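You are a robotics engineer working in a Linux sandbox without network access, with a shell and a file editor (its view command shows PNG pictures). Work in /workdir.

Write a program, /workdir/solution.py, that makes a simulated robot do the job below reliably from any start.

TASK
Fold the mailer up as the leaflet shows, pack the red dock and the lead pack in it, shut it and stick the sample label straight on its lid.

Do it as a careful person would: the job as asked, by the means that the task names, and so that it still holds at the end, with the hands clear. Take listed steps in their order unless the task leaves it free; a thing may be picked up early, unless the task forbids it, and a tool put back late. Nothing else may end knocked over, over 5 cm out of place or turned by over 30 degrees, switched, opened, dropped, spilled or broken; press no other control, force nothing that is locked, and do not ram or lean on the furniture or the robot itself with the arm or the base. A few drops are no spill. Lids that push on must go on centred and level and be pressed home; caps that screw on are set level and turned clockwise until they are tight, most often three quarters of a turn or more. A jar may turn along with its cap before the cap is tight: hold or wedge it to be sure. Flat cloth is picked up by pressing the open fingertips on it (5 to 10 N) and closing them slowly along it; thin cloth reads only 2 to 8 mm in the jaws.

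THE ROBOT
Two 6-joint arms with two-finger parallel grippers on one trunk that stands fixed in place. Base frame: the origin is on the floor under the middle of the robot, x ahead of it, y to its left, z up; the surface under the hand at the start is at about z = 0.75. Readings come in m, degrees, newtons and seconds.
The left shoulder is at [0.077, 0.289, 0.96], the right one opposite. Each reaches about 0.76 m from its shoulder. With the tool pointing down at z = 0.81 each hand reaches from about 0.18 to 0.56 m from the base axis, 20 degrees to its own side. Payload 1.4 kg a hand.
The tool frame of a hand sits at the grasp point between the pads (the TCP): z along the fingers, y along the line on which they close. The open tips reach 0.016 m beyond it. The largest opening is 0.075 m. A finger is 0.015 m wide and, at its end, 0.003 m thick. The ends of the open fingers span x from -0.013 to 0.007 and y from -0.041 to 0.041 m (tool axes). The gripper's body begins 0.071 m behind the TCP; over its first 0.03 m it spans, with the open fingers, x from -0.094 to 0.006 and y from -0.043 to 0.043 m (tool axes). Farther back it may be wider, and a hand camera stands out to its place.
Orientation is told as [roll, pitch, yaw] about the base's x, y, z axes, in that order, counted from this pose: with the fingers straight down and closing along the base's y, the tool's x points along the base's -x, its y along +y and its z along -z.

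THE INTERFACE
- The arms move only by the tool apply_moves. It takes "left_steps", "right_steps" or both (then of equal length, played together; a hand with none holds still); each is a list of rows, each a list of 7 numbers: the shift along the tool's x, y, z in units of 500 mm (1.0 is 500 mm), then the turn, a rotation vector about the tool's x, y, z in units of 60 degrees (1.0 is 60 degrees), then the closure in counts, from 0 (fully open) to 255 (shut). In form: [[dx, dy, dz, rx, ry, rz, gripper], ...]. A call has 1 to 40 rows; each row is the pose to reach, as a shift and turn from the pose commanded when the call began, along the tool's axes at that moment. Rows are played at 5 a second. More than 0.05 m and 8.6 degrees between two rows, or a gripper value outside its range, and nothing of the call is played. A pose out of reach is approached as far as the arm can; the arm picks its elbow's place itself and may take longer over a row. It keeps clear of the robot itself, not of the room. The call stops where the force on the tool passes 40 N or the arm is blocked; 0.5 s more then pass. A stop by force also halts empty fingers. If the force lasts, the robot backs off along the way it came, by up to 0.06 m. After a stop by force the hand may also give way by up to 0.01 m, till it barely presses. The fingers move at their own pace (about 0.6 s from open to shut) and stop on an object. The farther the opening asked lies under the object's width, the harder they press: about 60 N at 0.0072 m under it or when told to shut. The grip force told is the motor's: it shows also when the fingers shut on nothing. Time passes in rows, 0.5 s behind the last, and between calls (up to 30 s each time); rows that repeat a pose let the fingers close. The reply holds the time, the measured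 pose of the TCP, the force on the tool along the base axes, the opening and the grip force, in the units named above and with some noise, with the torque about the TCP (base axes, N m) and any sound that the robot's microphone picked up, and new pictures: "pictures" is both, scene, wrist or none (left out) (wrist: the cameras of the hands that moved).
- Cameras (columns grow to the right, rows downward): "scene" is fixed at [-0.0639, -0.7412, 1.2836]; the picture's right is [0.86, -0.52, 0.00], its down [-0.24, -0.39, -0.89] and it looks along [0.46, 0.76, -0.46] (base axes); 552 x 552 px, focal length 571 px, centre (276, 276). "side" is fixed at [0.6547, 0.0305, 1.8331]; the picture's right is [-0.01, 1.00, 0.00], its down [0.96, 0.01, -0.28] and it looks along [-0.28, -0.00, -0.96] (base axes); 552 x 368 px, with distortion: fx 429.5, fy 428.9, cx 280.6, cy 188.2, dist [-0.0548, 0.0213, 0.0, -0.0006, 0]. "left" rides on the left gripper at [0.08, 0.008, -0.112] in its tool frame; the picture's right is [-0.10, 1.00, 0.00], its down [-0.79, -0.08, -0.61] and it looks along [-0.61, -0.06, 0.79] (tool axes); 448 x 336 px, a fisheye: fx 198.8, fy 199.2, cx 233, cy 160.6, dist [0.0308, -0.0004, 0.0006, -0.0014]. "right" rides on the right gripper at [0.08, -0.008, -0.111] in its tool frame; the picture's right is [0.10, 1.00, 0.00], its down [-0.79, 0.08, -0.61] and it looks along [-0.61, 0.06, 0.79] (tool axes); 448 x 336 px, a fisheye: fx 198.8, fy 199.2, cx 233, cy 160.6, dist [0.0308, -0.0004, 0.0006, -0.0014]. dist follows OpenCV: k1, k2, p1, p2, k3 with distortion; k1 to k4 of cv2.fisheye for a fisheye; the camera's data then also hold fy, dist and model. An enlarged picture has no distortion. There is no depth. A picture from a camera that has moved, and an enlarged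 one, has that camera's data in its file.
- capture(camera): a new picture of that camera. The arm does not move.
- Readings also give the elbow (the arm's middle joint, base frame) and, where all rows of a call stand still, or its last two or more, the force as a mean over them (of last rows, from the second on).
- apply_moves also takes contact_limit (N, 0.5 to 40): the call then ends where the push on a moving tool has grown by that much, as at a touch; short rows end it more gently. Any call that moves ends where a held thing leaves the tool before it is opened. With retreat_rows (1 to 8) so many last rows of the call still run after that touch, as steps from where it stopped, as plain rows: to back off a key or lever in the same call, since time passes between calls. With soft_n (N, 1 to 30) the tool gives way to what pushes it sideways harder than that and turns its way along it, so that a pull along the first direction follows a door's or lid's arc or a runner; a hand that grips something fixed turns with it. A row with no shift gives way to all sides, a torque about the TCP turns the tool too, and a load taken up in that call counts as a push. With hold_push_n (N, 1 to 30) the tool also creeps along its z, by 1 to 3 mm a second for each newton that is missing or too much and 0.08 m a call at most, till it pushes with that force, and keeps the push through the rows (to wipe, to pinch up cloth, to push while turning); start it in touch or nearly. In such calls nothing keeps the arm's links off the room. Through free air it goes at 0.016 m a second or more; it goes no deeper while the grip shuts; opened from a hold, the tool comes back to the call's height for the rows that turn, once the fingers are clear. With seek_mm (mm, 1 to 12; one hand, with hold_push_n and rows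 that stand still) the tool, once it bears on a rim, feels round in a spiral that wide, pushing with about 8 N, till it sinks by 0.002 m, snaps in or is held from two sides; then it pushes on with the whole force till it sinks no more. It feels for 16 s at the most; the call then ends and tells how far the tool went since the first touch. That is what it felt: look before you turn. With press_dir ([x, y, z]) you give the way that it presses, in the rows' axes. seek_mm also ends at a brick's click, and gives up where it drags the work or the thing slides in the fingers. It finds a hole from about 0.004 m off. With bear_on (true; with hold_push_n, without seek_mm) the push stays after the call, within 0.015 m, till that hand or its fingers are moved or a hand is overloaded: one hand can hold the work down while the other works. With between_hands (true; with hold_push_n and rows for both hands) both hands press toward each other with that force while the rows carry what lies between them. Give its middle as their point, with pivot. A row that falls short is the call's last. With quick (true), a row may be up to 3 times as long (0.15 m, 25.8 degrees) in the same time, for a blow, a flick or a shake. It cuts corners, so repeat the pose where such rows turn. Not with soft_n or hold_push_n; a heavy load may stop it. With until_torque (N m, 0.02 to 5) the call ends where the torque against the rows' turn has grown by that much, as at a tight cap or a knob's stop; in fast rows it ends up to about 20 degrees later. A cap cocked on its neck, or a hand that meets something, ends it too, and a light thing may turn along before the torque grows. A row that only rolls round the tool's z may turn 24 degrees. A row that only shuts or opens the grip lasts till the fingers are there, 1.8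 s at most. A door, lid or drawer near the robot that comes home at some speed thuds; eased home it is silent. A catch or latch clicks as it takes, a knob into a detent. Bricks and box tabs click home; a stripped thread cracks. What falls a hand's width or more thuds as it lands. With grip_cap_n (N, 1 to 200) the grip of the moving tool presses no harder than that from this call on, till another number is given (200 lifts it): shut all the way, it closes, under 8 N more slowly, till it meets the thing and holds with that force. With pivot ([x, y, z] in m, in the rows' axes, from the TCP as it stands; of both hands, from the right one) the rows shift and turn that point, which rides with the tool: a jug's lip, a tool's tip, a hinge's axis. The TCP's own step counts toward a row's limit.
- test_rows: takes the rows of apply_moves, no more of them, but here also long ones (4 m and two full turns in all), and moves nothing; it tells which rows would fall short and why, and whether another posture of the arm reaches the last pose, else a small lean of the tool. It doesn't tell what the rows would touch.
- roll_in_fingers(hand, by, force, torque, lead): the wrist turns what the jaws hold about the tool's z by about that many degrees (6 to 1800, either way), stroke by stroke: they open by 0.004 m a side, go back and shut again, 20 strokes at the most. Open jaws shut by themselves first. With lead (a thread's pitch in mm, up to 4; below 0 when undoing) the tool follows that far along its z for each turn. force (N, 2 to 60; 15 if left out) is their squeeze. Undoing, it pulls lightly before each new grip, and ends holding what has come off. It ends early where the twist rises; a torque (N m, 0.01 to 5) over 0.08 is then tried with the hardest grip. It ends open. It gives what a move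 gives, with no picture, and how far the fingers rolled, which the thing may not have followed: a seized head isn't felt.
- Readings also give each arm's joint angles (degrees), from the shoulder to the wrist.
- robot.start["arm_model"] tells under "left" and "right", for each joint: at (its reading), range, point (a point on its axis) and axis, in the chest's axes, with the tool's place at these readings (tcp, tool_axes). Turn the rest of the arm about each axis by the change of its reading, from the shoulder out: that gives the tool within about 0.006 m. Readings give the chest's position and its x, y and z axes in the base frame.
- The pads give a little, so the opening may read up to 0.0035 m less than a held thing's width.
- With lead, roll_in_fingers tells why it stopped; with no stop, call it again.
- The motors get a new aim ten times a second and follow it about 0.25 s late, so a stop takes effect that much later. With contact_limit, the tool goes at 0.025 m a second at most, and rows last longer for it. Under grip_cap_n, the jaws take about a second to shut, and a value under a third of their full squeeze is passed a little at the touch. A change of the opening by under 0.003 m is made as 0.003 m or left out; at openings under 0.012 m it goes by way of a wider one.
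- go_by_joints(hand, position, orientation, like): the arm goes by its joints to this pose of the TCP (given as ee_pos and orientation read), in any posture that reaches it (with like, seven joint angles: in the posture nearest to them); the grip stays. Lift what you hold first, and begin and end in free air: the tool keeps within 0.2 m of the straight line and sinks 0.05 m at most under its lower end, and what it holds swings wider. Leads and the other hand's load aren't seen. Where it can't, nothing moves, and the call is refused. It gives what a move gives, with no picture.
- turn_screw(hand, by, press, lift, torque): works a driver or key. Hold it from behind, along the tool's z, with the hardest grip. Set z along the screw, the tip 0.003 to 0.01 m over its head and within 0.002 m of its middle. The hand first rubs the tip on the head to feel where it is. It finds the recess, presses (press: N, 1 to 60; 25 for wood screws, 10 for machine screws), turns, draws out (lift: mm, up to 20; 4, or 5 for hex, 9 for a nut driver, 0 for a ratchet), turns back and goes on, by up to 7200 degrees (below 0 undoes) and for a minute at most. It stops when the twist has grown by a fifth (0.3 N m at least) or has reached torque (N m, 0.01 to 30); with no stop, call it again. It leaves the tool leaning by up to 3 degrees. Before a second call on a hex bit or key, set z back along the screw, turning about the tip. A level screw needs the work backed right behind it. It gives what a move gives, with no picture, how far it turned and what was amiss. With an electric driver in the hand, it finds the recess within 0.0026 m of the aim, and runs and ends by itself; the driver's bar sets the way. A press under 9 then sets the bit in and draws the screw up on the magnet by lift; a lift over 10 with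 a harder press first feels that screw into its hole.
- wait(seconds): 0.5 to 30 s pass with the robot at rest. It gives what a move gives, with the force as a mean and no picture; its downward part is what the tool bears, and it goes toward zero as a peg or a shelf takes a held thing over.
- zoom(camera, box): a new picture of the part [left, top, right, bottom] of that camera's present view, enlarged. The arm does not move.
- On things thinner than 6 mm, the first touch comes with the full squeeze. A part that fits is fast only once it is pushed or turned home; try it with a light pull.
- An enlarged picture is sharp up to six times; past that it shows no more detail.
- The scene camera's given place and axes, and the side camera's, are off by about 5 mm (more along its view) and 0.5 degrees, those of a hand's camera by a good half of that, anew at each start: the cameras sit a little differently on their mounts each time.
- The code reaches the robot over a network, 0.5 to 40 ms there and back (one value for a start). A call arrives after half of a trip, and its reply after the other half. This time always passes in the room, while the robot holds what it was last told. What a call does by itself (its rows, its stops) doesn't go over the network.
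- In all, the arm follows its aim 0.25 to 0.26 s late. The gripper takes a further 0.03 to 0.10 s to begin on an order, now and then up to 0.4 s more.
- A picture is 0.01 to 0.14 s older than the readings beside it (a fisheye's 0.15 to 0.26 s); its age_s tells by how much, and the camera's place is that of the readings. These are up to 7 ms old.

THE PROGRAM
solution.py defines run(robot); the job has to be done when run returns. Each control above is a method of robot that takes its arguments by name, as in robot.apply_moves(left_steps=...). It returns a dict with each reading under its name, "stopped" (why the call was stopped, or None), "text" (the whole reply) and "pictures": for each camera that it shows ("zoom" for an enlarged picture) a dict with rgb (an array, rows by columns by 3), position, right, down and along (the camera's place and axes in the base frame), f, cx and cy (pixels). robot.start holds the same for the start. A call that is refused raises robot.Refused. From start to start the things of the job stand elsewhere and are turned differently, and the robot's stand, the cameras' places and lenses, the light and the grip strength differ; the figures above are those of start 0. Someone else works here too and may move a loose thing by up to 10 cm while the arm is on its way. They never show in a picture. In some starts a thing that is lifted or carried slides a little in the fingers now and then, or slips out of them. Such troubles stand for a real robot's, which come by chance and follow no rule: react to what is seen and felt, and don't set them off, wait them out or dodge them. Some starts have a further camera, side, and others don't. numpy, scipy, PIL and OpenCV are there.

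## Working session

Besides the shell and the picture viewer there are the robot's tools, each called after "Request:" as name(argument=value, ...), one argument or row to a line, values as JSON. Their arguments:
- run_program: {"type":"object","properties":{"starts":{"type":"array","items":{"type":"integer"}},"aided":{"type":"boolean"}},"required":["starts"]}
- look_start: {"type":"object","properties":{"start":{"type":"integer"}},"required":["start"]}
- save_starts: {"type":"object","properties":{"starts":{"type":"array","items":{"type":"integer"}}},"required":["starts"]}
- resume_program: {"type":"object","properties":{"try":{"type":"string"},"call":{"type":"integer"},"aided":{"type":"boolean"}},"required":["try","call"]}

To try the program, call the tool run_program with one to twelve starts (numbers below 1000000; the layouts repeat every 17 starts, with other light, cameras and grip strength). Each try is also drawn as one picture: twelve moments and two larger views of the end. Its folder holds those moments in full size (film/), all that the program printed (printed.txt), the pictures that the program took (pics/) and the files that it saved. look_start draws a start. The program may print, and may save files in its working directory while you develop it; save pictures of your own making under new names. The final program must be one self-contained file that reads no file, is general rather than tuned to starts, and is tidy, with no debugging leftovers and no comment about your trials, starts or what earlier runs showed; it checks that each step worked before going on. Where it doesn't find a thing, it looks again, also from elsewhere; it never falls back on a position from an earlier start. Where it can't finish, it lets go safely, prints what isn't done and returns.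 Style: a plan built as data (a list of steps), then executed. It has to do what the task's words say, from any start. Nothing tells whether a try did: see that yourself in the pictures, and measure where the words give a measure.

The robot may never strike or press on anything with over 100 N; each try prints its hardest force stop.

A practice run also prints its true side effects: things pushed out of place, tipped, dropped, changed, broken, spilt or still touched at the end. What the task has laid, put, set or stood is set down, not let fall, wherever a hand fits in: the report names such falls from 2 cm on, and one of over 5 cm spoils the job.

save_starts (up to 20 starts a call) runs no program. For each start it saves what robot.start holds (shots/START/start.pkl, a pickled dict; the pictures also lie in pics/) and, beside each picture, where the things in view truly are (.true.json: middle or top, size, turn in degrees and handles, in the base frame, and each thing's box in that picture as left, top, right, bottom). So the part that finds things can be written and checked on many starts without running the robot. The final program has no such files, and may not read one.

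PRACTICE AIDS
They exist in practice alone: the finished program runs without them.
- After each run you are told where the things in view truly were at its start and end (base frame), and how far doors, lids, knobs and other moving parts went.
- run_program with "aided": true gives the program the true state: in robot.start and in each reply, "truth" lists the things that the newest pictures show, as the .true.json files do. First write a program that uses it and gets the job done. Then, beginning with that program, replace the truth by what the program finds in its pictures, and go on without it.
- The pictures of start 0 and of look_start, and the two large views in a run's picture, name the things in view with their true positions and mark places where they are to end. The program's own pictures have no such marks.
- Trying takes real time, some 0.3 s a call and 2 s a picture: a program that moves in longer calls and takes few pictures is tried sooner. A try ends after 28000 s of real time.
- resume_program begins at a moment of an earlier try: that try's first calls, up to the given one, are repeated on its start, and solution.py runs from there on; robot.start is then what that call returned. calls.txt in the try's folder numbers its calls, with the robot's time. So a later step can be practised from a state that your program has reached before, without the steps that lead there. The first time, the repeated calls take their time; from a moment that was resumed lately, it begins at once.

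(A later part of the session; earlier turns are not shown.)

```bash
cd /workdir && cat src/g_acalib.py src/g_zsurvey.py src/h_stroke.py
```

```text
# ---------------------------------------------------------------- calibration on the flat blank
TIP_BOX = (170, 105, 296, 199)
TIP_CORNERS = np.array([mm(5.5, -38.8, -0.3), mm(5.5, 38.8, -0.3)])


def fingertips(arm, view):
    """The directions in which the camera sees both open fingertips, dark against card or bench: a list that is empty if it does not."""
    light, camera = view.smooth.max(-1), inv(arm.told) @ view.told
    h, w = light.shape
    dark = (light < 0.5 * np.percentile(light[:h // 3], 60)) & ~is_bench(view.smooth)
    labels = cv2.connectedComponents(cv2.morphologyEx(dark.astype(np.uint8), cv2.MORPH_OPEN, np.ones((3, 3))))[1]
    fingers, tips = np.isin(labels, np.setdiff1d(labels[-5], [0])), []
    for half in (np.arange(w) < w / 2, np.arange(w) >= w / 2):
        v, u = np.nonzero(fingers & half)
        if len(v) < 500:
            return []
        tips.append([u[v < v.min() + 4].mean(), v.min() - 0.5])
    around, rays = view.colours(np.array(tips)[:, None] + [[0, -6], [-7, -4], [7, -4]]), view.rays(tips)
    off = rays - unit(apply(inv(camera), TIP_CORNERS))
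    likely = (is_card(around) | is_bench(around)).all() and norm(off).max() < 0.1 and norm(off[0] - off[1]) < 0.05
    return [(arm, camera, rays)] * bool(likely)


def fit_arms(rig, sightings, tips, M):
    """Fits joint offsets, camera mounts and the blank's pose to what the hands saw of the blank."""
    spread = np.r_[np.radians([1.5, 2, 2, 4, 4, 2]), np.radians([0.5] * 3), [0.005] * 3]

    def unpack(x):
        for k, arm in enumerate(rig.arms.values()):
            y = x[3 + 12 * k:15 + 12 * k] * spread
            arm.offset, arm.mount = y[:6], pose(rv(y[6:9]), y[9:])
        return M @ flat_pose(0.03 * x[0], 0.03 * x[1], 3 * x[2], 0)

    def misfit(x):
        blank, r = unpack(x), [x]
        for arm, q, lean, camera, on_blank, weight in sightings:
            seen, model = blank @ on_blank @ inv(camera) @ inv(arm.mount), arm.true_pose(q, lean)
            r += [weight * (seen - model)[:3, 3] / 0.0013, weight * log_rot(seen[:3, :3].T @ model[:3, :3]) / np.radians(0.25)]
        for arm, camera, rays in tips:
            r.append((unit(apply(inv(arm.mount @ camera), TIP_CORNERS)) - rays).ravel() / 0.001)
        return np.concatenate(r)
    fit = least_squares(misfit, np.zeros(27), loss='soft_l1', f_scale=2, max_nfev=15)
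    return unpack(fit.x), misfit(fit.x)


def sighting(arm, view, M, weight=1.0):
    T = camera_from_blank(view, M)
    if T is None:
        return []
    camera = inv(arm.told) @ view.told
    return [(arm, arm.q.copy(), arm.lean.copy(), camera, inv(M) @ T, weight)]


def home_pose(arm):
    return pose(tool_axes(0, 0, 15 * arm.s), [0.29, 0.28 * arm.s, 0.95])


CALIBRATION_POSES = [(40, 0, 100, 0, 0, 0), (20, 0, 55, 0, 0, 40), (-70, 0, 60, 10, -25, 70), (80, -30, 60, 0, -25, 20),
                     (20, 130, 70, -35, -10, -20), (0, 80, 60, 20, -10, -40)]


def fixed_views(rig):
    """Pictures from the fixed cameras, with the hands out of their way."""
    for arm in rig.arms.values():
        rig.travel(arm, home_pose(arm))
    rig.flush()
    return {camera: View(rig.call('capture', camera=camera)['pictures'][camera]) for camera in rig.robot.start['pictures'] if camera not in SIDE}


def card_moved(before, after):
    was, now = before.smooth, after.smooth
    return (is_card(was) & is_bench(now)).sum() > 120 and (is_bench(was) & is_card(now)).sum() > 120


def calibrate(rig):
    """The hands look at the flat blank from several sides, which tells where it lies and how far the arms' readings are off."""
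    before = fixed_views(rig)
    M, score = find_blank(list(before.values()))
    log('blank', round(score, 2))  # DEV
    sightings, tips = [], []
    for arm in rig.arms.values():
        s = arm.s
        for k, (x, y, z, roll, pitch, yaw) in enumerate(CALIBRATION_POSES):
            T = rig.free_pose(arm, M @ pose(tool_axes(-s * roll, pitch, -s * yaw), mm(x, s * y, z)))
            if T is None:
                continue
            rig.travel(arm, T)
            rig.calm(arm)
            sightings += sighting(arm, rig.hand_view(arm), M)
            if k and not any(seen[0] is arm for seen in tips):
                tips += fingertips(arm, rig.hand_view(arm, TIP_BOX))
            if k == 0:
                M, _ = fit_arms(rig, sightings, tips, M)
        rig.travel(arm, home_pose(arm))
    rig.fixed = fixed_views(rig)
    if len(sightings) < 4 or any(card_moved(before[camera], view) for camera, view in rig.fixed.items()):
        raise Trouble('the blank was not seen lying still')
    M, r = fit_arms(rig, sightings, tips, M)
    log('cal', len(sightings), len(tips), np.sqrt((r[27:] ** 2).mean()), [(is_card(before[c].smooth) & is_bench(v.smooth)).sum() for c, v in rig.fixed.items()])  # DEV
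    rig.room.M, rig.room.folds = M, dict.fromkeys(NAMES[1:], 0.0)
    for view in rig.fixed.values():
        T = camera_from_blank(view, M, (14, 9, 6, 4, 3))
        log('fixed', T is not None)  # DEV
        view.T = view.T if T is None else T


# ---------------------------------------------------------------- the other things
# Each has a frame on the bench, with x along its long side.
def tier(length, width, z):
    return np.array([[x * length / 2, y * width / 2, z] for x in (-1, 1) for y in (-1, 1)]) / 1000


def greens(rgb):
    return [(rgb[..., 1] > 1.3 * rgb[..., 0]) & (rgb[..., 1] > 1.1 * rgb[..., 2])]


def reds(rgb):
    return [rgb[..., 0] > level * rgb[..., 1:].max(-1) + 5 for level in (1.25, 1.55, 1.9)]


def whites(rgb):
    return [(rgb.min(-1) > level) & (rgb.min(-1) > 0.72 * rgb.max(-1)) for level in (70, 100, 130, 160, 195)]


def tint(view, T, xs, ys, z):
    return view.colours(view.project(apply(T, [mm(x, y, z) for x in xs for y in ys]))).mean(0) + 1


def too_brown(view, T):
    """Card in warm light comes near the dock's hue, but not near its depth."""
    red, green, _ = tint(view, T, (-15, 0, 15), (-8, 8), 35)
    return 1.0 if red < 1.7 * green else -0.001


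def lacks_stripe(view, T):
    """The pack's top is white but for a deep blue end."""
    _, green, blue = tint(view, T, (-32, -18), (-9, 0, 9), 23) / tint(view, T, (-8, 20), (-12, 12), 23)
    return 0.005 * max(1.55 - blue / green, 0)


def off_feeder(view, T):
    """The label lies on a dark feeder, and the end with the bar code stands out, toward the worker."""
    bars, gap_in_text, feeder = (tint(view, T, xs, range(-16, 17, 2), 75).sum() for xs in ((-23, -20, -17), (17, 20, 23), (52, 60, 68)))
    return 0.001 * (bars > gap_in_text) + (feeder > 0.5 * gap_in_text or T[:2, 0] @ T[:2, 3] < 0)


# The corners of each thing, and the looks that it may have: an outline in some colours, and what speaks against it.
SHAPES = {'tray': np.r_[tier(196, 106, 0), tier(196, 106, 12)], 'pack': np.r_[tier(70, 36, 3), tier(70, 36, 23)],
          'dock': np.r_[tier(60, 40, 9), tier(55, 30, 43)[:2], tier(55, 29, 52)[2:]], 'label': tier(80, 60, 75)}
LOOKS = {'tray': [(SHAPES['tray'], greens, lambda *_: -0.002)], 'dock': [(SHAPES['dock'], reds, too_brown)],
         'pack': [(tier(49, 36, 23) + mm(10.5, 0, 0), whites, lacks_stripe), (tier(70, 36, 22), whites, lambda *_: 0.0018)],
         'label': [(SHAPES['label'], whites, off_feeder)]}


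def outlines(mask):
    mask = cv2.morphologyEx(cv2.morphologyEx(np.uint8(mask), cv2.MORPH_CLOSE, np.ones((3, 3))), cv2.MORPH_OPEN, np.ones((3, 3)))
    return [c[:, 0] for c in cv2.findContours(mask, cv2.RETR_EXTERNAL, cv2.CHAIN_APPROX_NONE)[0] if len(c) > 40]


def fit_outline(view, outline, corners):
    """The place of a convex thing that would show that outline, and the misfit (m)."""
    eye, rays = view.T[:3, 3], view.rays(outline[::len(outline) // 80 + 1]) @ view.T[:3, :3].T
    middle = view.on_plane(outline.mean(0), TABLE_Z + corners[:, 2].mean())
    if not (-0.1 < middle[0] < 0.85 and abs(middle[1]) < 0.8) or rays[:, 2].max() > -0.15:
        return None, 1.0
    across, distance = pointing(middle - eye, view.T[:3, 0]), norm(middle - eye)

    def flat(rays):
        rays = rays @ across
        return distance * rays[:, :2] / rays[:, 2:]

    def placed(x):
        return flat_pose(*x) @ shift(-corners.mean(0) * [1, 1, 0])

    def hull(x):
        return ConvexHull(flat(apply(placed(x), corners) - eye))

    def misfit(x):
        sides = hull(x).equations
        return (seen @ sides[:, :2].T + sides[:, 2]).max(1) + 0.5 * distance / view.f[0]
    seen = flat(rays)
    if not 0.6 < cv2.contourArea(np.float32(1000 * seen)) / 1e6 / hull([*middle[:2], 45]).volume < 1.6:
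        return None, 1.0
    firsts = sorted(([*middle[:2], yaw] for yaw in range(-180, 180, 24)), key=lambda x: np.minimum(abs(misfit(x)), 0.008).mean())
    fit = min((least_squares(misfit, x, x_scale=[1, 1, 1500], loss='cauchy', f_scale=0.001, max_nfev=12) for x in firsts[:3]), key=lambda fit: fit.cost)
    return placed(fit.x), np.minimum(abs(fit.fun), 0.005).mean()


def find_thing(clues, name):
    """Where the pictures show a thing best, or None."""
    found = [(0.0038, None)]
    for c in clues:
        for corners, masks, doubt in LOOKS[name]:
            for outline in (outline for mask in masks(c.view.smooth) for outline in outlines(mask & (c.maps[..., 2] > 0))):
                T, misfit = fit_outline(c.view, outline, corners)
                if T is not None:
                    found += [(misfit + norm(T[:3, 3] - c.view.T[:3, 3]) / c.view.f[0] + doubt(c.view, place), place)
                              for place in (T, T @ turn_about(corners.mean(0), EZ, 180))]
    log('   find', name, round(min(f[0] for f in found) * 1e3, 1))  # DEV
    return min(found, key=lambda f: f[0])[1]


def note_thing(room, name, T):
    """The arms keep off the room beside the robot that lies farther out than the feeder: it is not looked at."""
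    room.places[name] = T
    length, width, height = SHAPES[name].max(0)
    room.things[name] = block(T, 2 * length + 0.004, 2 * width + 0.004, 0, height + 0.003)
    if name == 'label':
        room.things['feeder'] = block(T @ shift(mm(43, 0, 0)), 0.118, 0.12, 0, 0.075)
        room.unseen = block(shift([T[0, 3] - 0.65, max(T[1, 3] + 0.12, 0.375) + 0.5, 0]), 1, 1, 0, 2)


def map_bench(room, clues):
    """How far each spot of the bench lies from its edge and from all that stands on it."""
    grid = BENCH_CORNER + BENCH_CELL * np.stack(np.meshgrid(np.arange(120), np.arange(200), [0], indexing='ij'), -1)[:, :, 0]
    _, bench, clear, *_ = np.stack([c.at(c.view.project(grid)) for c in clues], 1)
    under = slab_distances(PANEL_SLABS @ inv(all_poses(room.M, room.folds)), grid).min(0) < 0.012
    free = cv2.morphologyEx(np.uint8((bench * clear).any(0) | under), cv2.MORPH_OPEN, np.ones((3, 3)))
    labels = cv2.connectedComponents(free)[1]
    free, within = labels == np.median(labels[under]), np.zeros_like(free)
    cv2.fillConvexPoly(within, cv2.convexHull(np.argwhere(free.T)), 1)
    free = cv2.morphologyEx(within & (free | ~clear.any(0)), cv2.MORPH_CLOSE, np.ones((5, 5)))
    room.bench = BENCH_CELL * (cv2.distanceTransform(free, cv2.DIST_L2, 3) - cv2.distanceTransform(1 - free, cv2.DIST_L2, 3))


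def overview(rig, swing=0):
    """Pictures of the whole bench from both raised hands and from the fixed cameras."""
    for arm in rig.arms.values():
        rig.travel(arm, home_pose(arm) @ pose(rot(EZ, swing * arm.s), np.zeros(3)), OPEN)
        rig.calm(arm)
    views = [rig.hand_view(arm) for arm in rig.arms.values()]
    for camera, known in rig.fixed.items():
        views.append(View(rig.call('capture', camera=camera)['pictures'][camera]))
        views[-1].T = known.T
    return [clues_of(rig, view) for view in views]


def survey(rig):
    if rig.room.M is None:
        return
    room, clues = rig.room, overview(rig, 25) + overview(rig, -15)
    for name in SHAPES:
        if name not in room.packed and (T := find_thing(clues, name)) is not None:
            note_thing(room, name, T)
    map_bench(room, clues)


def located(rig, name):
    """Where a thing is, after a new look round if that is not known."""
    if name not in rig.room.places:
        survey(rig)
    if name not in rig.room.places:
        raise Trouble('the %s is not to be seen' % name)
    return rig.room.places[name]


def forget(room, name):
    room.places.pop(name, None)
    room.things.pop(name, None)


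def found_again(room, clues, name, expected):
    """A thing's exact place in close pictures, if that is about where it was expected."""
    if (T := find_thing(clues, name)) is None:
        forget(room, name)
        raise Trouble('the %s is gone' % name)
    T = T @ flat_pose(0, 0, 180 * (T[:3, 0] @ expected[:3, 0] < 0), 0)
    log('   close', ((inv(expected) @ T)[:2, 3] * 1e3).round(1), yaw_of(inv(expected) @ T).round(1))  # DEV
    note_thing(room, name, T)
    if max(np.divide(gap(T, expected), (0.02, 20))) > 1:
        raise Trouble('the %s is not where it was' % name)
    return T


def nearest_arm(rig, T):
    return min(rig.arms.values(), key=lambda arm: norm(T[:3, 3] - CHAIN[arm.hand][0][0]))
# ---------------------------------------------------------------- strokes
PAD, TIPS = mm(5.5, 0, 0), mm(5.5, 2.5, 0)       # half the size of a pad's end and of the shut fingertips


def key(point, axes, opening=SHUT, push=NO_PUSH, folds=None, finger=0, half=TIPS, toward=-EZ, against=None, share=0.0,
        back=0.0, moved=np.eye(4), step=0.008, ways=(), feel=(), squeeze=None):
    """One moment of a stroke: the hand, turned like axes, has its fingertips at point.

    finger (1 or -1) means the inner end of one finger instead. Of a patch of that half size, the corner is meant that
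    leads toward; against is a panel's slab that the fingers must stay behind. share blends the stroke's first and
    last free turn, back draws the hand back along its fingers, and moved then carries the whole pose along.
    step is how far a row goes on the way there; ways are the directions in which the work holds the hand back,
    and feel those in which a touch tells where the work truly is."""
    return dict(point=np.array(point, float), axes=axes, opening=opening, push=wrench(push), folds=folds or {},
                finger=finger, half=half, toward=toward, against=against, share=share, back=back, moved=moved, step=step, squeeze=squeeze,
                ways=np.reshape(ways, (-1, 3)), feel=np.reshape(feel, (-1, 3)))


def overlap(k, R, p):
    """How far the fingers reach through the panel that they push."""
    balls = np.concatenate([(FINGER + [0, k['opening'] / 2, 0, 0]) * [1, s, 1, 1] for s in (1, -1) if s * k['finger'] >= 0])
    centres = apply(pose(R, p), balls[:, :3])
    beside = np.maximum((centres @ k['against'][:8, :3].T + k['against'][:8, 3]).max(-1) - 0.003, 0)
    return np.maximum(((centres - k['point']) @ k['toward'] + balls[:, 3] - 0.001 - 3 * beside).max(-1), 0)


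class Stroke:
    """A hand's way, told in the frame of the work, with some freedom in how the hand is turned.

    It comes through free air, meets the work, works and leaves: four lists of keys.
    freedom holds rotation vectors (degrees) for its beginning and its end; slide holds shifts of the whole way."""

    def __init__(self, arm, frame, parts, freedom, touching, slide=(), reach=0.03):
        self.arm, self.frame, self.keys, self.touching, self.reach = arm, frame, sum(parts, []), touching, reach
        self.meets, self.works, self.leaves, _ = np.cumsum([len(part) for part in parts])
        self.freedom = [np.radians(np.reshape(f, (-1, 3))) for f in freedom]
        self.slide = np.reshape(slide, (-1, 3))
        self.size = sum(map(len, self.freedom)) + len(self.slide)
        self.x, self.price = np.zeros(self.size), np.full(self.size, 0.03)
        self.openings = np.array([k['opening'] for k in self.keys])

    @property
    def pushes(self):
        return np.array([k['push'] for k in self.keys]) @ np.kron(np.eye(2), self.frame[:3, :3].T)

    def poses(self, X=None):
        if X is None:
            return self.poses(self.x[None])[:, 0]
        first, change, slide = np.split(2 * np.tanh(X / 2), np.cumsum([len(f) for f in self.freedom]), 1)
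        first, poses = rv(first @ self.freedom[0]), []
        for k in self.keys:
            R = (rv(k['share'] * change @ self.freedom[1]) @ first if k['share'] else first) @ k['axes']
            corner = k['finger'] * k['opening'] / 2 * EY + k['half'] * np.tanh(8 * k['toward'] @ R)
            p = k['point'] + slide @ self.slide - turned(R, corner)
            if k['against'] is not None:
                p = p - overlap(k, R, p)[:, None] * k['toward']
            poses.append(self.frame @ k['moved'] @ pose(R, p - k['back'] * R[..., 2]))
        return np.array(poses)

    def play(self, rig, first, last=None):
        part = slice(first, last)
        if self.keys[part]:
            steps = np.array([k['step'] for k in self.keys[part]])
            rig.move(self.arm, self.poses()[part], self.openings[part], self.pushes[part], steps, 5.0)

    def come(self, rig):
        rig.travel(self.arm, self.poses()[0], self.openings[0])
        self.arm.at_work = True
        self.play(rig, 1, self.meets)

    def sight(self, rig):
        """Corrects the way by what the hand's own camera sees of the mailer."""
        rig.calm(self.arm)
        self.frame = inv(hand_error(rig, self.arm)) @ self.frame
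        self.play(rig, self.meets - 1, self.meets)
        rig.settle(self.arm, 0.0025, 2)

    def meet(self, rig):
        arm = self.arm
        for n in range(self.meets, self.works):
            self.play(rig, n, n + 1)
            feel = self.keys[n]['feel'] @ self.frame[:3, :3].T
            for _ in range(3 * len(feel)):
                rig.flush()
                short = np.clip(feel @ (arm.pose - arm.goal)[:3, 3], -0.005, 0.005)
                self.frame = shift(short @ feel) @ self.frame
                log('    feel', (short * 1e3).round(1))  # DEV
                if short.min() > -0.001 or len(feel) > 1:
                    break
                self.play(rig, n, n + 1)

    def begin(self, rig):
        if self.tight > 0.9:
            why(self, rig.room)  # DEV
            raise NoRoom('there is no room for the %s hand' % self.arm.hand)
        self.come(rig)
        self.sight(rig)
        self.meet(rig)

    def work(self, rig):
        """Plays key by key, pushing on harder where the hand is held back. False if the hand lost its way."""
        arm, poses, extra = self.arm, self.poses(), np.zeros(3)
        for n in range(self.works, self.leaves):
            k = self.keys[n]
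            ways = k['ways'] @ self.frame[:3, :3].T
            extra, rig.squeeze = ways @ extra @ ways, k['squeeze'] or rig.squeeze
            for _ in range(3 if n == self.leaves - 1 else 1):
                rig.move(arm, poses[n], k['opening'], self.pushes[n] + wrench(extra), k['step'], 5.0)
                rig.flush()
                miss = (arm.goal - arm.pose)[:3, 3]
                log('    ', n, '@%d' % rig.robot.n, (miss @ self.frame[:3, :3] * 1e3).round(), (ways @ extra).round(1), ang(rig, *k['folds']), [round(a) for a in k['folds'].values() if np.ndim(a) == 0], ang(rig, *WATCH), 'w', round(arm.width * 1e3), round(k['opening'] * 1e3))  # DEV
                snap(rig)  # DEV
                if norm(miss) > 0.025:
                    return False
                leads = give(arm.hand, arm.aim, ways)
                extra = np.clip(ways @ extra + 0.8 * np.linalg.solve(leads * STIFFNESS @ leads.T, ways @ miss), -5, 5) @ ways
                if norm(ways @ miss) < 0.003:
                    break
        return True

    def leave(self, rig):
        if self.arm.at_work:
            self.play(rig, self.leaves)
        self.arm.at_work = False

    def bodies(self):
        return self.arm.bodies(self.poses(), self.openings, self.pushes)

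    def tightness(self, X, room, others=None, weight=1.0, moves=None):
        """How tight the way is at each key: 0 with room to spare, 1 at a touch or a joint's stop."""
        arm, tight = self.arm, []
        for n, (k, T, push) in enumerate(zip(self.keys, self.poses(X), self.pushes)):
            q = ik(arm.hand, T if moves is None else moves @ T)
            balls, led = arm_balls(arm.hand, q, k['opening']), q - arm.offset + give(arm.hand, q, push)
            touching = self.touching if self.meets <= n < len(self.keys) - 1 else ()
            leading = arm_balls(arm.hand, led, k['opening']) if push.any() else balls
            parts = [room.crowding(balls, k['folds'], touching, self.reach, moves), strain(q - arm.offset), strain(led), near_trunk(leading)]
            if k['against'] is None:
                parts.append(1 - T[:, :3, 2] @ (self.frame @ k['moved'])[:3, :3] @ k['toward'] / 0.15)
            if others is not None:
                parts.append(weight * others.crowding(balls))
                if push.any():
                    parts.append(weight * others.crowding(leading))
            tight.append(np.max(parts, 0))
        return np.array(tight)

    def choose(self, room, others=None, weight=1.0, spread=1.0):
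        """Picks the free turns that leave the most room; others is the other arm's sweep."""
        def cost(X):
            tight = self.tightness(X, room, others, weight) ** 2
            return tight.max(0) + 0.3 * tight.mean(0) + X ** 2 @ self.price
        self.cost, self.x = search(cost, self.size, self.x, count=40, rounds=5, spread=spread)
        self.tight = self.tightness(self.x[None], room, others).max()
        return self


def best_of(strokes, room, others=None):
    return min((s.choose(room, others) for s in strokes), key=lambda s: s.cost)


def plan_pair(room, strokes, holds):
    """The best stroke of one hand together with a hold of the other."""
    pairs, strokes = [], sorted((s.choose(room) for s in strokes), key=lambda s: s.cost)
    for attempt in range(4):
        for stroke in map(copy.copy, strokes):
            if pairs and stroke.cost > pairs[0][0] - 0.05:
                break
            hold = holds(stroke)
            if attempt % 2:
                stroke.choose(room, Sweep(hold.choose(room).bodies()), 0.2)
            for weight in (0.3, 1.0):
                hold.choose(room, Sweep(stroke.bodies()), weight, 0.8)
                stroke.choose(room, Sweep(hold.bodies()), weight, 0.7)
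                if hold.tight < 0.3:
                    break
            hold.tight = hold.tightness(hold.x[None], room, Sweep(stroke.bodies())).max()
            pairs = sorted(pairs + [(stroke.cost + hold.cost, stroke, hold)], key=lambda pair: pair[0])
        _, stroke, hold = pairs[0]
        if not 0.5 + 0.1 * attempt < max(stroke.tight, hold.tight) < 2.5 - 0.5 * attempt:
            break
    log('   plan', stroke.arm.hand, attempt, round(stroke.tight, 2), stroke.x.round(1), round(hold.tight, 2), hold.x.round(1))  # DEV
    return stroke, hold
```

```bash
cd /workdir && cat src/i_fold.py
```

```text
# ---------------------------------------------------------------- folding
HOLD_N, SCOOP_GAP = 22.0, 0.05
ANY_WAY = np.diag([25.0, 25.0, 55.0])


def panel_pose(room, panel, folds=None):
    return panel_poses(np.eye(4), {**room.folds, **(folds or {})})[panel]


def sprung(folds, kept=0.5):
    """The folds once the hand has let go."""
    return {name: np.sign(a) * np.clip(abs(a) - 22, 0, kept * abs(a)) for name, a in folds.items()}


def at_ease(arm, frame, point, lean=0.45):
    """Axes, in that frame, of a hand that points down and away from its shoulder."""
    outward = unit((apply(frame, point) - CHAIN[arm.hand][0][0]) * [1, 1, 0]) @ frame[:3, :3]
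    return pointing(lean * outward - EZ, -outward)


def bearing(stroke, arm, point, axes, force, freedom, slide=()):
    """One hand's shut fingertips press down on a point during the other one's stroke."""
    states, tips = [k['folds'] for k in stroke.keys], dict(point=point, axes=axes)
    parts = ([key(back=0.07, **tips), key(back=0.008, step=0.014, **dict(tips, point=point + 0.1 * point[2] * EZ))],
             [key(push=-1.5 * EZ, step=0.002, **tips), key(push=-force * EZ, **tips)],
             [key(push=-force * EZ, folds=folds, **tips) for folds in states[stroke.works:stroke.leaves][::-2][:3]],
             [key(push=-1.5 * EZ, folds=states[-1], **tips), key(back=0.07, step=0.015, folds=states[-1], **dict(tips, point=point + 0.3 * point[2] * EZ))])
    return Stroke(arm, stroke.frame, parts, (freedom, ()), ('bench', *(name for name in NAMES if point[2] > 0.03 and arm.hand in name)), slide)


def holding(rig, centre=(0, 0), play=(12, 20), force=HOLD_N):
    """The other hand presses the flat card on the bench during a stroke; centre's y counts toward that hand."""
    def hold(stroke):
        arm = rig.other(stroke.arm)
        point = mm(centre[0], arm.s * centre[1], 1.6)
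        return bearing(stroke, arm, point, at_ease(arm, rig.room.M, point), force, ANY_WAY, [mm(play[0], 0, 0), mm(0, play[1], 0)])
    return hold


def perform(rig, strokes, holds, dwell=0, finish=None):
    """One hand holds the mailer down while the other plays the best of the strokes."""
    stroke, hold = plan_pair(rig.room, strokes, holds)
    arm, tight = stroke.arm, max(stroke.tight, hold.tight)
    if make_room(rig, strokes, tight):
        return
    if tight > 0.9:
        why(stroke, rig.room, Sweep(hold.bodies())), why(hold, rig.room, Sweep(stroke.bodies()))  # DEV
        raise NoRoom('there is no room for both hands')
    rig.room.worked, rig.room.carried = stroke.keys[-1]['folds'], 0
    rig.clear_way(arm, hold.bodies())
    hold.come(rig)
    hold.meet(rig)
    try:
        stroke.begin(rig)
        if not stroke.work(rig):
            raise Trouble('the %s hand lost its way' % arm.hand)
        if dwell:
            rig.wait(dwell)
        if finish:
            finish(stroke, hold)
        stroke.leave(rig)
        rig.flush()
    except Trouble:
        if hold.arm.at_work and gap(hold.arm.pose, hold.poses()[hold.works - 1])[0] < 0.03:
            hold.play(rig, hold.works - 1, hold.works)
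            rig.flush()
        draw_back(rig, arm)
        raise
    rig.room.folds.update(rig.room.worked)
    hold.leave(rig)


def draw_back(rig, arm):
    rig.move(arm, arm.goal, None if arm.load else min(arm.width + 0.016, OPEN))
    rig.rise(arm, 0.065)
    arm.at_work = False
    rig.flush()


def play_alone(rig, stroke, dwell=0):
    log('   plan', stroke.arm.hand, round(stroke.tight, 2), stroke.x.round(1))  # DEV
    rig.clear_way(rig.other(stroke.arm), stroke.bodies())
    stroke.begin(rig)
    worked = {name: a for name, a in stroke.keys[-1]['folds'].items() if name != 'floor'}
    rig.room.worked = {**rig.room.worked, **worked}
    stroke.work(rig)
    if dwell:
        rig.wait(dwell)
    stroke.leave(rig)
    rig.room.folds.update(worked)


def perform_alone(rig, strokes, dwell=0):
    stroke = best_of(strokes, rig.room)
    if not make_room(rig, strokes, stroke.tight):
        play_alone(rig, stroke, dwell)
        rig.room.carried = 0


def scooping(arm, room, panel, edge, inward, moments, slide=()):
    """One pad meets a panel's edge and carries it up, with the other finger over the card.

    A moment gives the folds, how far the edge has climbed the pad, and the push along the card and across it."""
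    along, foot, strokes = np.cross(EZ, inward), edge * [1, 1, 0], []
    start = apply(panel_pose(room, panel), foot)
    gained = np.clip(start[2], 0, 0.01)
    start, down = start - gained * EZ, (-2.0 if start[2] < 0.012 else 0.0) * EZ
    for s in (1, -1):
        axes = pointing(np.tan(np.radians(4)) * inward - EZ, s * along)
        pad, before, work = dict(axes=axes, opening=SCOOP_GAP, finger=-np.sign(axes[:, 1] @ inward), half=PAD), start - 0.008 * inward, []
        for folds, climb, push, lift in moments:
            T = panel_pose(room, panel, folds)
            point, share = apply(T, foot) - max(climb / 1000, gained) * EZ, np.clip(2 * T[:3, 2] @ inward - 0.8, 0, 1)
            work.append(key(point, push=T[:3, :3] @ (push * inward + lift * EZ), folds=folds, share=share, ways=T[:3, 2], **pad))
        after = dict(pad, point=apply(panel_pose(room, panel, sprung(folds)), foot) - 0.012 * inward, share=share, folds=sprung(folds))
        parts = ([key(before, back=0.045, **pad), key(before + 0.008 * EZ, step=0.012, **pad)],
                 [key(before, push=down, step=0.002, feel=[EZ] * bool(down.any()), **pad),
                  key(start, push=moments[0][2] * inward + down, step=0.003, feel=[EX, EY], **pad)],
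                 work, [key(back=-0.004, **after), key(back=0.03, step=0.014, **after)])
        strokes.append(Stroke(arm, room.M, parts, ([15 * inward], [20 * inward, 12 * along, 8 * EZ]), ('bench', panel), slide, 0.04))
        strokes[-1].price[0] = 0.03 + 0.3 * (gained < 0.003)
    return strokes


def arc(creases, rest, peak, lift):
    """The moments of a scoop about creases that bend together. A flat panel is only kinked: friction alone carries its edge."""
    if rest < 2.8:
        return [(dict.fromkeys(creases, a), 0, 3.0 + 0.085 * lift * a, lift * a / 20) for a in (6, 13, 20, 27)]
    angles = [a for a in (14, 25, 40, 56, 72, 90) if rest + 4 < a < peak - 6] + [peak]
    return [(dict.fromkeys(creases, a), np.interp(a, [45, 90], [0, 10]), np.interp(a, [25, 60], [1.2 + lift, 0]),
             lift * min(1, (a - rest) / 26)) for a in angles]


def kinked_wings(rig):
    """The arms on whose side the wing has a kink, else both."""
    return [arm for arm in rig.arms.values() if rig.room.folds['wing ' + arm.hand] > 2.8] or list(rig.arms.values())


def scoop_wing(rig, arms, peak=70):
    room = rig.room
    strokes = [stroke for arm in arms for wing in ['wing ' + arm.hand] for stroke in
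               scooping(arm, room, wing, mm(174, arm.s * 128.1, 0), -arm.s * EY, arc([wing], room.folds[wing], peak, 1.7), [mm(3, 0, 0)])]
    perform(rig, strokes, holding(rig, (155, 15)))


def raise_front(rig, peak=90):
    """Where the front edge is out of reach, a wing is lifted first, as a handle to move the blank by."""
    room = rig.room
    moments = arc(['front'], room.folds['front'], peak, 2.8)
    strokes = [stroke for arm in rig.arms.values()
               for stroke in scooping(arm, room, 'front', mm(-LID_X, arm.s * 36, 0), EX, moments, [mm(0, 8, 0)])]
    try:
        perform(rig, strokes, holding(rig, (12, 0)))
    except NoRoom:
        scoop_wing(rig, kinked_wings(rig))


def lift_wing(rig):
    """Lifts the wing on the side that has more room for raising the back wall."""
    room, choices = rig.room, []
    if room.wing_arm and not room.carried:
        return scoop_wing(rig, [rig.arms[room.wing_arm]])
    for arm in kinked_wings(rig):
        later = copy.copy(room)
        later.folds = {**room.folds, 'wing ' + arm.hand: 36}
        strokes = back_strokes(arm, later)
        M, lowest, staying = best_place(later, strokes, best_of(strokes, later).tight)
        better = lowest + 2 + 3 * room.carried < staying and room.carried < 2
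        choices.append((lowest + 2 if better else staying, better, M, arm))
    _, better, M, arm = min(choices, key=lambda choice: choice[0])
    if better:
        carry(rig, M)
    else:
        room.wing_arm = arm.hand
        scoop_wing(rig, [arm])


def kink_side(rig, side):
    room, s, creases = rig.room, SIDE[side], ['top ' + side, 'inner ' + side]
    moments = [(dict(zip(creases, folds)), 0, push, lift) for folds, push, lift in [((6, 6), 4.2, 0.6), ((13, 13), 5.6, 1.1), ((15, 24), 6.2, 1.4), ((14, 40), 5.5, 1.2)]]
    strokes = [stroke for x in (-24, 24) for stroke in
               scooping(rig.arms[side], room, creases[1], mm(x, s * 211.6, 0), -s * EY, moments, [mm(3, 0, 0)])]
    perform(rig, strokes, holding(rig, (0, 15), (5, 20)))


def pinching(arm, room, panel, point, inward, moments, turn, ending=None, first=None, opening=0.024):
    """The pads take a panel by its faces, from its edge, and lead it through the moments (folds, push, way).

    They meet it as if it had the first folds, and lead it on through the folds of the ending before they let go."""
    if ending is None:
        rest = sprung(moments[-1][0], 0.58)
        ending = [{name: (a + rest[name]) / 2 for name, a in moments[-1][0].items()}, rest]
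    strokes, after, fingers = [], {panel: room.folds[panel], **ending[-1]}, rot(EZ, turn) @ inward
    for s in (1, -1):
        def at(state, **more):
            return key(point, pointing(fingers, s * np.cross(EZ, fingers)), half=NO_PUSH, toward=inward, moved=panel_pose(room, panel, state), **more)
        parts = ([at(first, opening=opening, back=back) for back in (0.06, 0.0)],
                 [at(first, folds=first, feel=feel) for feel in ((), (), (), np.eye(3))],
                 [at(folds, folds=folds, push=push * way, ways=way) for folds, push, way in moments],
                 [at(folds, folds=folds) for folds in ending] + [at(after, folds=after, opening=0.024, back=back, step=0.01) for back in (0.0, 0.0, 0.06)])
        strokes.append(Stroke(arm, room.M, parts, ([12 * EZ], ()), (panel,), (), 0.06))
    return strokes


def back_strokes(arm, room, peak=151, lid=-97):
    angles = [a for a in (8, 25, 50, 75, 98, 120, 138) if room.folds['back'] + 4 < a < peak - 6] + [peak]
    moments = [({'back': a, 'lid': min(room.folds['lid'], np.interp(a, [20, peak], [0, lid]))}, np.interp(a, [0, 45], [0, 4.5]), rot(-EY, a) @ EZ)
               for a in angles]
    return pinching(arm, room, 'wing ' + arm.hand, mm(170, arm.s * 102, 0.8), -arm.s * EY, moments, 25 * arm.s)


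def raise_back(rig):
    """A lifted wing is the handle that leads the lid, and with it the back wall."""
    arm = max(rig.arms.values(), key=lambda arm: rig.room.folds['wing ' + arm.hand])
    perform(rig, back_strokes(arm, rig.room), holding(rig, (-28, 20), (4, 20)), dwell=16)


def on_face(room, panel, spot, folds):
    """The part of a key that puts the fingers against a panel's outer face."""
    T = panel_pose(room, panel, folds)
    return dict(point=apply(T, spot), toward=T[:3, 2], against=PANEL_SLABS[list(PANELS).index(panel)] @ inv(T))


def pressing(arm, room, panel, spot, peak, force, axes, slide=(), reach=0.07, freedom=1.0, lead=15, beside=()):
    """The shut fingers, turned like axes(angle), push a standing panel at spot(angle) round its crease, to the peak angle and back."""
    rest = room.folds[panel]
    after = {panel: max(rest, 0.58 * peak)}

    def at(angle, **more):
        return key(axes=axes(angle), share=np.clip((angle - rest) / (peak - rest), 0, 1), **on_face(room, panel, spot(angle), {panel: angle}), **more)
    work = []
    for angle in np.linspace(rest, peak, int((peak - rest) / 22) + 2)[1:]:
        way = panel_pose(room, panel, {panel: angle})[:3, 2]
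        work.append(at(angle, folds={panel: angle}, push=force * np.interp(angle - rest, [0, 20, 100], [0, 0.5, 1]) * way, ways=way))
    clear = after[panel] - 22
    parts = ([at(rest - lead, back=0.07), at(rest - lead, back=0.035, step=0.014), at(rest - lead, step=0.01)], [], work,
             [at(a, folds={panel: max(a, after[panel])}, step=0.01) for a in np.linspace(peak, clear, 4)[1:]]
             + [at(clear, folds=after, back=0.06, step=0.014)])
    return Stroke(arm, room.M, parts, (freedom * ANY_WAY, 0.5 * ANY_WAY), (panel, *beside), slide, reach)


def overfold_front(rig, peak=147):
    room = rig.room
    strokes = [pressing(arm, room, 'front', lambda _: mm(-101, arm.s * 38, 0), peak, 3.6, lambda _: at_ease(arm, room.M, mm(-60, 0, 0), 0.6), [mm(0, 8, 0)])
               for arm in rig.arms.values()]
    perform(rig, strokes, holding(rig, (32, 0), (4, 28), 14), dwell=15)


def fold_ear(rig, end, side, peak=152):
    """The ear is pushed low down and with the very tips, which leaves its wall standing."""
    room, s, arm, ear = rig.room, SIDE[side], rig.arms[side], end + ' ear ' + side
    strokes = []

    def spot(angle):
        raised = 31 * np.sin(np.radians(angle)) * np.cos(np.radians(room.folds['back']))
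        return mm(max(74 - raised, 65) if end == 'back' else -66, s * np.interp(angle, [-20, 20], [118, 112]), 0)
    for swing in (-1, 0, 1):
        def axes(angle):
            fingers, toward = unit([0.2, -s * np.interp(angle, [20, 110], [0.9 if end == 'back' else 0.4, 0.3]), -1]), panel_pose(room, ear, {ear: angle})[:3, 2]
            fingers += max(0, np.interp(angle, [0, 60], [0.1, 0.42]) - fingers @ toward) * toward
            return pointing(fingers, rot(EZ, swing * np.interp(angle, [30, 140], [20, 70])) @ -EX)
        strokes.append(pressing(arm, room, ear, spot, peak, 0.45, axes, reach=0.025, freedom=0.5, lead=11))
    perform(rig, strokes, holding(rig, (0, 30), (5, 15), 14), dwell=8)


def righting(arm, room, end):
    """Pressing an ear down on the floor stands its wall upright."""
    ear, spot, strokes = end + ' ear ' + arm.hand, mm(112 if end == 'back' else -112, arm.s * 95, 0.8), []
    for camera in (EY, -EY):
        def at(angle, **more):
            axes = pointing(at_ease(arm, room.M, spot * [0.3, 0.8, 0], 0.25)[:, 2], camera)
            return key(apply(panel_pose(room, ear, {end: angle}), spot), axes, half=NO_PUSH, folds={end: angle}, **more)
        parts = ([at(room.folds[end], back=0.045), at(room.folds[end], back=0.01)], [], [at(92, push=-3 * EZ, step=0.003)],
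                 [at(85), at(85, back=0.045)])
        strokes.append(Stroke(arm, room.M, parts, ([12 * EX, 8 * EY, 20 * EZ], ()), (ear,)))
    return strokes


def right_wall(rig, end):
    perform_alone(rig, [stroke for arm in rig.arms.values() for stroke in righting(arm, rig.room, end)])


def tip_back(rig):
    """The fingers lie across the front wall's top edge and bring it down."""
    room, strokes = rig.room, []
    tilts = blend(room.folds['floor'], np.eye(4), [0, 0.3, 0.6, 0.9])
    for arm in rig.arms.values():
        for camera in (EX, -EX):
            def at(D, height, **more):
                edge = apply(panel_pose(room, 'front', {'floor': D}), mm(-LID_X, 45 * arm.s, 0))
                return key(edge + height * EZ, pointing([0.6, -0.55 * arm.s, -0.55], camera), back=-0.022, half=NO_PUSH, folds={'floor': D}, **more)
            parts = [at(tilts[0], 0.06), at(tilts[0], 0.035)], [], [at(D, 0.01) for D in tilts], [at(np.eye(4), 0.07)]
            strokes.append(Stroke(arm, room.M, parts, (np.diag([7, 7, 12]), ()), NAMES, reach=0.07))
    try:
        play_alone(rig, best_of(strokes, room))
    finally:
        del room.folds['floor']


def from_above(room, panel, spot, camera, lean, folds=None):
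    """The part of a key that puts a standing panel between the pads, leaning in its plane."""
    T = panel_pose(room, panel, folds)
    along = unit(np.cross(EZ, T[:3, 2]))
    along *= np.sign(along @ camera)
    return dict(point=apply(T, spot), axes=pointing(along * (along @ lean) - unit(EZ - T[2, 2] * T[:3, 2]), along), half=NO_PUSH, folds=folds)


def handles(rig):
    """The raised panels that a hand can move the mailer by."""
    return [(arm, panel, spot) for arm in rig.arms.values()
            for panel, spot, least in (('front', mm(-96, arm.s * 28, 0.8), 35), ('wing ' + arm.hand, mm(170, arm.s * 104, 0.8), 26))
            if not arm.load and rig.room.folds[panel] > least and (panel == 'front' or rig.room.folds['back'] < 10)]


def carry(rig, M):
    """Slides the mailer to another place, or as far toward it as a hand reaches."""
    room = rig.room
    room.carried += 1
    for share in (1, 0.6, 0.3):
        moves, strokes = blend(np.eye(4), inv(room.M) @ M, [share / 2, share]), []
        for arm, panel, spot in handles(rig):
            crease = PANELS[panel][2]
            for camera in (crease, -crease):
                pads = from_above(room, panel, spot, camera, at_ease(arm, room.M, spot, 0.3)[:, 2])
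                there = dict(pads, moved=moves[-1], folds={'floor': moves[-1]})
                parts = ([key(opening=0.024, back=back, **pads) for back in (0.06, 0.0)], [key(**pads)] * 4,
                         [key(**dict(pads, moved=D, folds={'floor': D})) for D in moves],
                         [key(opening=0.024, back=back, step=0.01, **there) for back in (0.0, 0.0, 0.06)])
                strokes.append(Stroke(arm, room.M, parts, ([15 * panel_pose(room, panel)[:3, 2]], ()), (panel,), reach=0.04))
        if (stroke := best_of(strokes, room)).tight < 0.85:
            break
    play_alone(rig, stroke)
    room.M = room.M @ moves[-1]


def place(X):
    """Places for the mailer round the one where both hands work at ease."""
    return flat_pose(0.375 + 0.04 * X[..., 0], 0.05 * X[..., 1], 8 * X[..., 2])


def best_place(room, strokes, tight, also=()):
    """Where the mailer lies free and one of the strokes has room, and also each of some more: that place, its cost, and the cost of staying so tight."""
    rim = placed_edges(all_poses(np.eye(4), room.folds), slice(None, None, 3))[0]
    here = np.array([(room.M[0, 3] - 0.375) / 0.04, room.M[1, 3] / 0.05, yaw_of(room.M) / 8])
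    fixtures = np.array([BODY['trunk'], *room.things.values()])

    def from_things(X):
        return slab_distances(fixtures, apply(place(X), rim[None])).min((0, 2))
    least = min(from_things(here[None])[0], 0.01)

    def cramped(stroke, X, choices):
        return 20 * stroke.tightness(choices, room, moves=place(X) @ inv(room.M)).max(0) ** 2

    def lying(X):
        on_way = np.minimum(*(from_things(here + t * (X - here)) for t in (0.3, 0.65))) + 0.018 - least
        apart = np.min([from_things(X), on_way, room.free_bench(apply(place(X), rim[None, rim[:, 2] < 0.03])).min(1)], 0)
        return (np.maximum(0.018 - apart, 0) / 0.005) ** 2 + (X ** 2).sum(1) + sum(cramped(stroke, X, np.tile(stroke.x, (len(X), 1))) for stroke in also)
    first, found = search(lying, 3, here / 2, count=20, rounds=4, spread=1.5)[1], []
    for stroke in strokes:
        def cost(X):
            return lying(X[:, :3]) + cramped(stroke, X, X[:, 3:]) + 10 * X[:, 3:] ** 2 @ stroke.price
        found.append(search(cost, 3 + stroke.size, np.r_[first, np.zeros(stroke.size)], count=24, rounds=6))
    lowest, x = min(found, key=lambda result: result[0])
    log('   place', round(lowest, 1), round(lying(here[None])[0], 1), round(tight, 2), place(x)[:2, 3], round(8 * x[2]))  # DEV
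    return place(x), lowest, lying(here[None])[0] + 20 * tight ** 2


def make_room(rig, strokes, tight):
    """Moves the mailer to where the strokes are less tight. False if it lies well enough, or as well as it can."""
    if tight < 0.6 or rig.room.carried >= 2 or not handles(rig):
        return False
    M, lowest, staying = best_place(rig.room, strokes, tight if tight > 0.9 else min(stroke.tight for stroke in strokes))
    if better := lowest < staying - 1.5 and max(np.divide(gap(M, rig.room.M), (0.012, 4))) > 1:
        carry(rig, M)
    return better


def side_folds(side, outer, rolled):
    top = max(12, rolled - 125)
    return {'outer ' + side: outer, 'top ' + side: top, 'inner ' + side: rolled - top}


# Lifting a side: the outer wall's angle, both upper creases', the hand's lean outward, the opening (mm), and the push inward and upward.
LIFTING = [(4, 60, 32, 0, 0.9, 1.6), (26, 56, 32, 0, 0.6, 1.2), (50, 54, 34, 30, 0.4, 0.8), (72, 54, 38, 64, 0.3, 0.2), (86, 60, 40, 64, 0.6, -0.8)]
# Rolling it in: both upper creases, the outer fingertip's height, the hand's lean outward and toward the robot, the opening, and the push.
ROLLING = [(73, 50, 32, 23, 58, 1.5, -1.6), (91, 49, 20, 24, 52, 1.8, -2), (112, 43, 10, 27, 46, 1.8, -2.2),
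           (137, 30, 5, 31, 36, 1.6, -2.4), (157, 17, 0, 35, 26, 1.2, -2.4), (180, 16, 0, 36, 2, 1.2, -2)]
PALM = mm(5, 0, -76)


def rolling(arm, room, side):
    """One finger gets under the kinked side flap and lifts it. The other one then keeps the outer wall up while the jaws roll the flap in.

    They squeeze the inner wall against the ears, where the slot is, and the palm presses the tab home."""
    s, inner = SIDE[side], 'inner ' + side
    outer, rolled, inward = room.folds['outer ' + side], room.folds['top ' + side] + room.folds[inner], -s * EY
    home = dict.fromkeys(side_folds(side, 90, 180), 90.0)

    def axes(outward, backward):
        return rot(-s * EX, outward) @ rot(-EY, backward) @ DOWN

    def lifting(a, b, outward, opening, push, lift):
        folds = side_folds(side, a, max(b, rolled + 8))
        return key(axes=axes(outward, 23), opening=opening / 1000, finger=-s, half=PAD, folds=folds, push=push * inward + lift * EZ,
                   ways=[inward, EZ], share=1 - a / 90, **on_face(room, inner, mm(0, s * (INNER_Y + 44), 0), folds))

    def backing(a, b, height, outward, backward, opening, push, lift):
        folds, x = side_folds(side, a, b), np.interp(backward, [23, 38], [0, 18])
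        return key(axes=axes(outward, backward), opening=opening / 1000, finger=s, half=PAD, folds=folds, push=push * inward + lift * EZ,
                   ways=[inward, EZ][int(a > 86):], **on_face(room, 'outer ' + side, mm(x, s * (TOP_Y - 64 + height), 0), folds))

    def astride(y, z, opening, out=0.0, down=0.0, **more):
        push = np.r_[-out * inward - down * EZ, np.cross(axes(0, 38) @ PALM, -down * EZ)]
        return key(mm(18, s * y, z), axes(0, 38), opening, push, home, -s, NO_PUSH, **more)
    if outer > 30 and rolled > 60:
        behind = dict(backing(outer - 8, rolled, 48, 44, 23, 58, 0, 0), folds={})
        parts = [[dict(behind, back=0.06)], [dict(behind, back=0.01)],
                 [backing(a, rolled, 50, 44, 23, 58, push, 0) for a, push in ((56, 0.5), (72, 1.5), (90, 2.5)) if a > outer - 8]]
    else:
        edge = apply(panel_pose(room, inner), mm(0, s * 213, 0))
        low = dict(axes=axes(30, 23), point=edge - min(edge[2], 0.019) * EZ, share=1)
        before, down = dict(low, point=low['point'] - 0.012 * inward), (-1.5 if edge[2] < 0.018 else 0.0) * EZ
        parts = [[key(back=0.06, **before), key(back=0.012, step=0.012, **before)],
                 [key(push=down, step=0.005, **before), key(push=down + inward, **dict(low, point=low['point'] + 0.018 * inward))],
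                 [lifting(*row) for row in LIFTING if row[0] > outer]]
    parts[2] += [backing(90, *row) for row in ROLLING]
    parts[2] += [astride(77, z, 0.002, out, down, step=0.002, squeeze=8) for z, out, down in [(15, 0, 0), (10, 0, 6), (9, 0, 16), (9, 0, 26)]]
    parts.append([astride(*row, step=0.012) for row in [(72, 14, 0.013), (66, 22, 0.026), (66, 90, 0.026)]])
    return Stroke(arm, room.M, parts, ((), [15 * EY, 3 * EX, 10 * EZ]), ('bench', 'front ear ' + side, 'back ear ' + side, *home), (), 0.11)


def roll_side(rig, side):
    """Where the tab does not click, the other hand stands the back or the front wall up while the palm presses again."""
    room, clicks = rig.room, rig.clicks

    def press_home(stroke, hold):
        room.folds.update(room.worked)
        for end in sorted(('back', 'front'), key=room.folds.get):
            if rig.clicks == clicks and not room.clicked:
                hold.leave(rig)
                prop = best_of(righting(hold.arm, room, end), room, Sweep(stroke.arm.bodies()))
                prop.begin(rig)
                stroke.play(rig, stroke.leaves - 3, stroke.leaves - 2)
                prop.work(rig)
                stroke.play(rig, stroke.leaves - 4, stroke.leaves)
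                rig.wait(0.5)
                log('    again', end, ang(rig, *room.worked), ang(rig, *WATCH))  # DEV
                prop.leave(rig)
    try:
        perform(rig, [rolling(rig.arms[side], room, side)], holding(rig, (-5, 38), (12, 10), 16), 1, press_home)
    finally:
        rig.squeeze = FULL_SQUEEZE
        if rig.clicks > clicks:
            room.clicked.add(side)
            room.folds.update({'front ear ' + side: 90.0, 'back ear ' + side: 90.0, 'front': 89.0, 'back': 89.0})
        elif 'outer ' + side in room.worked:
            room.folds.update(zip(room.worked, (50, 30, 72)))
```

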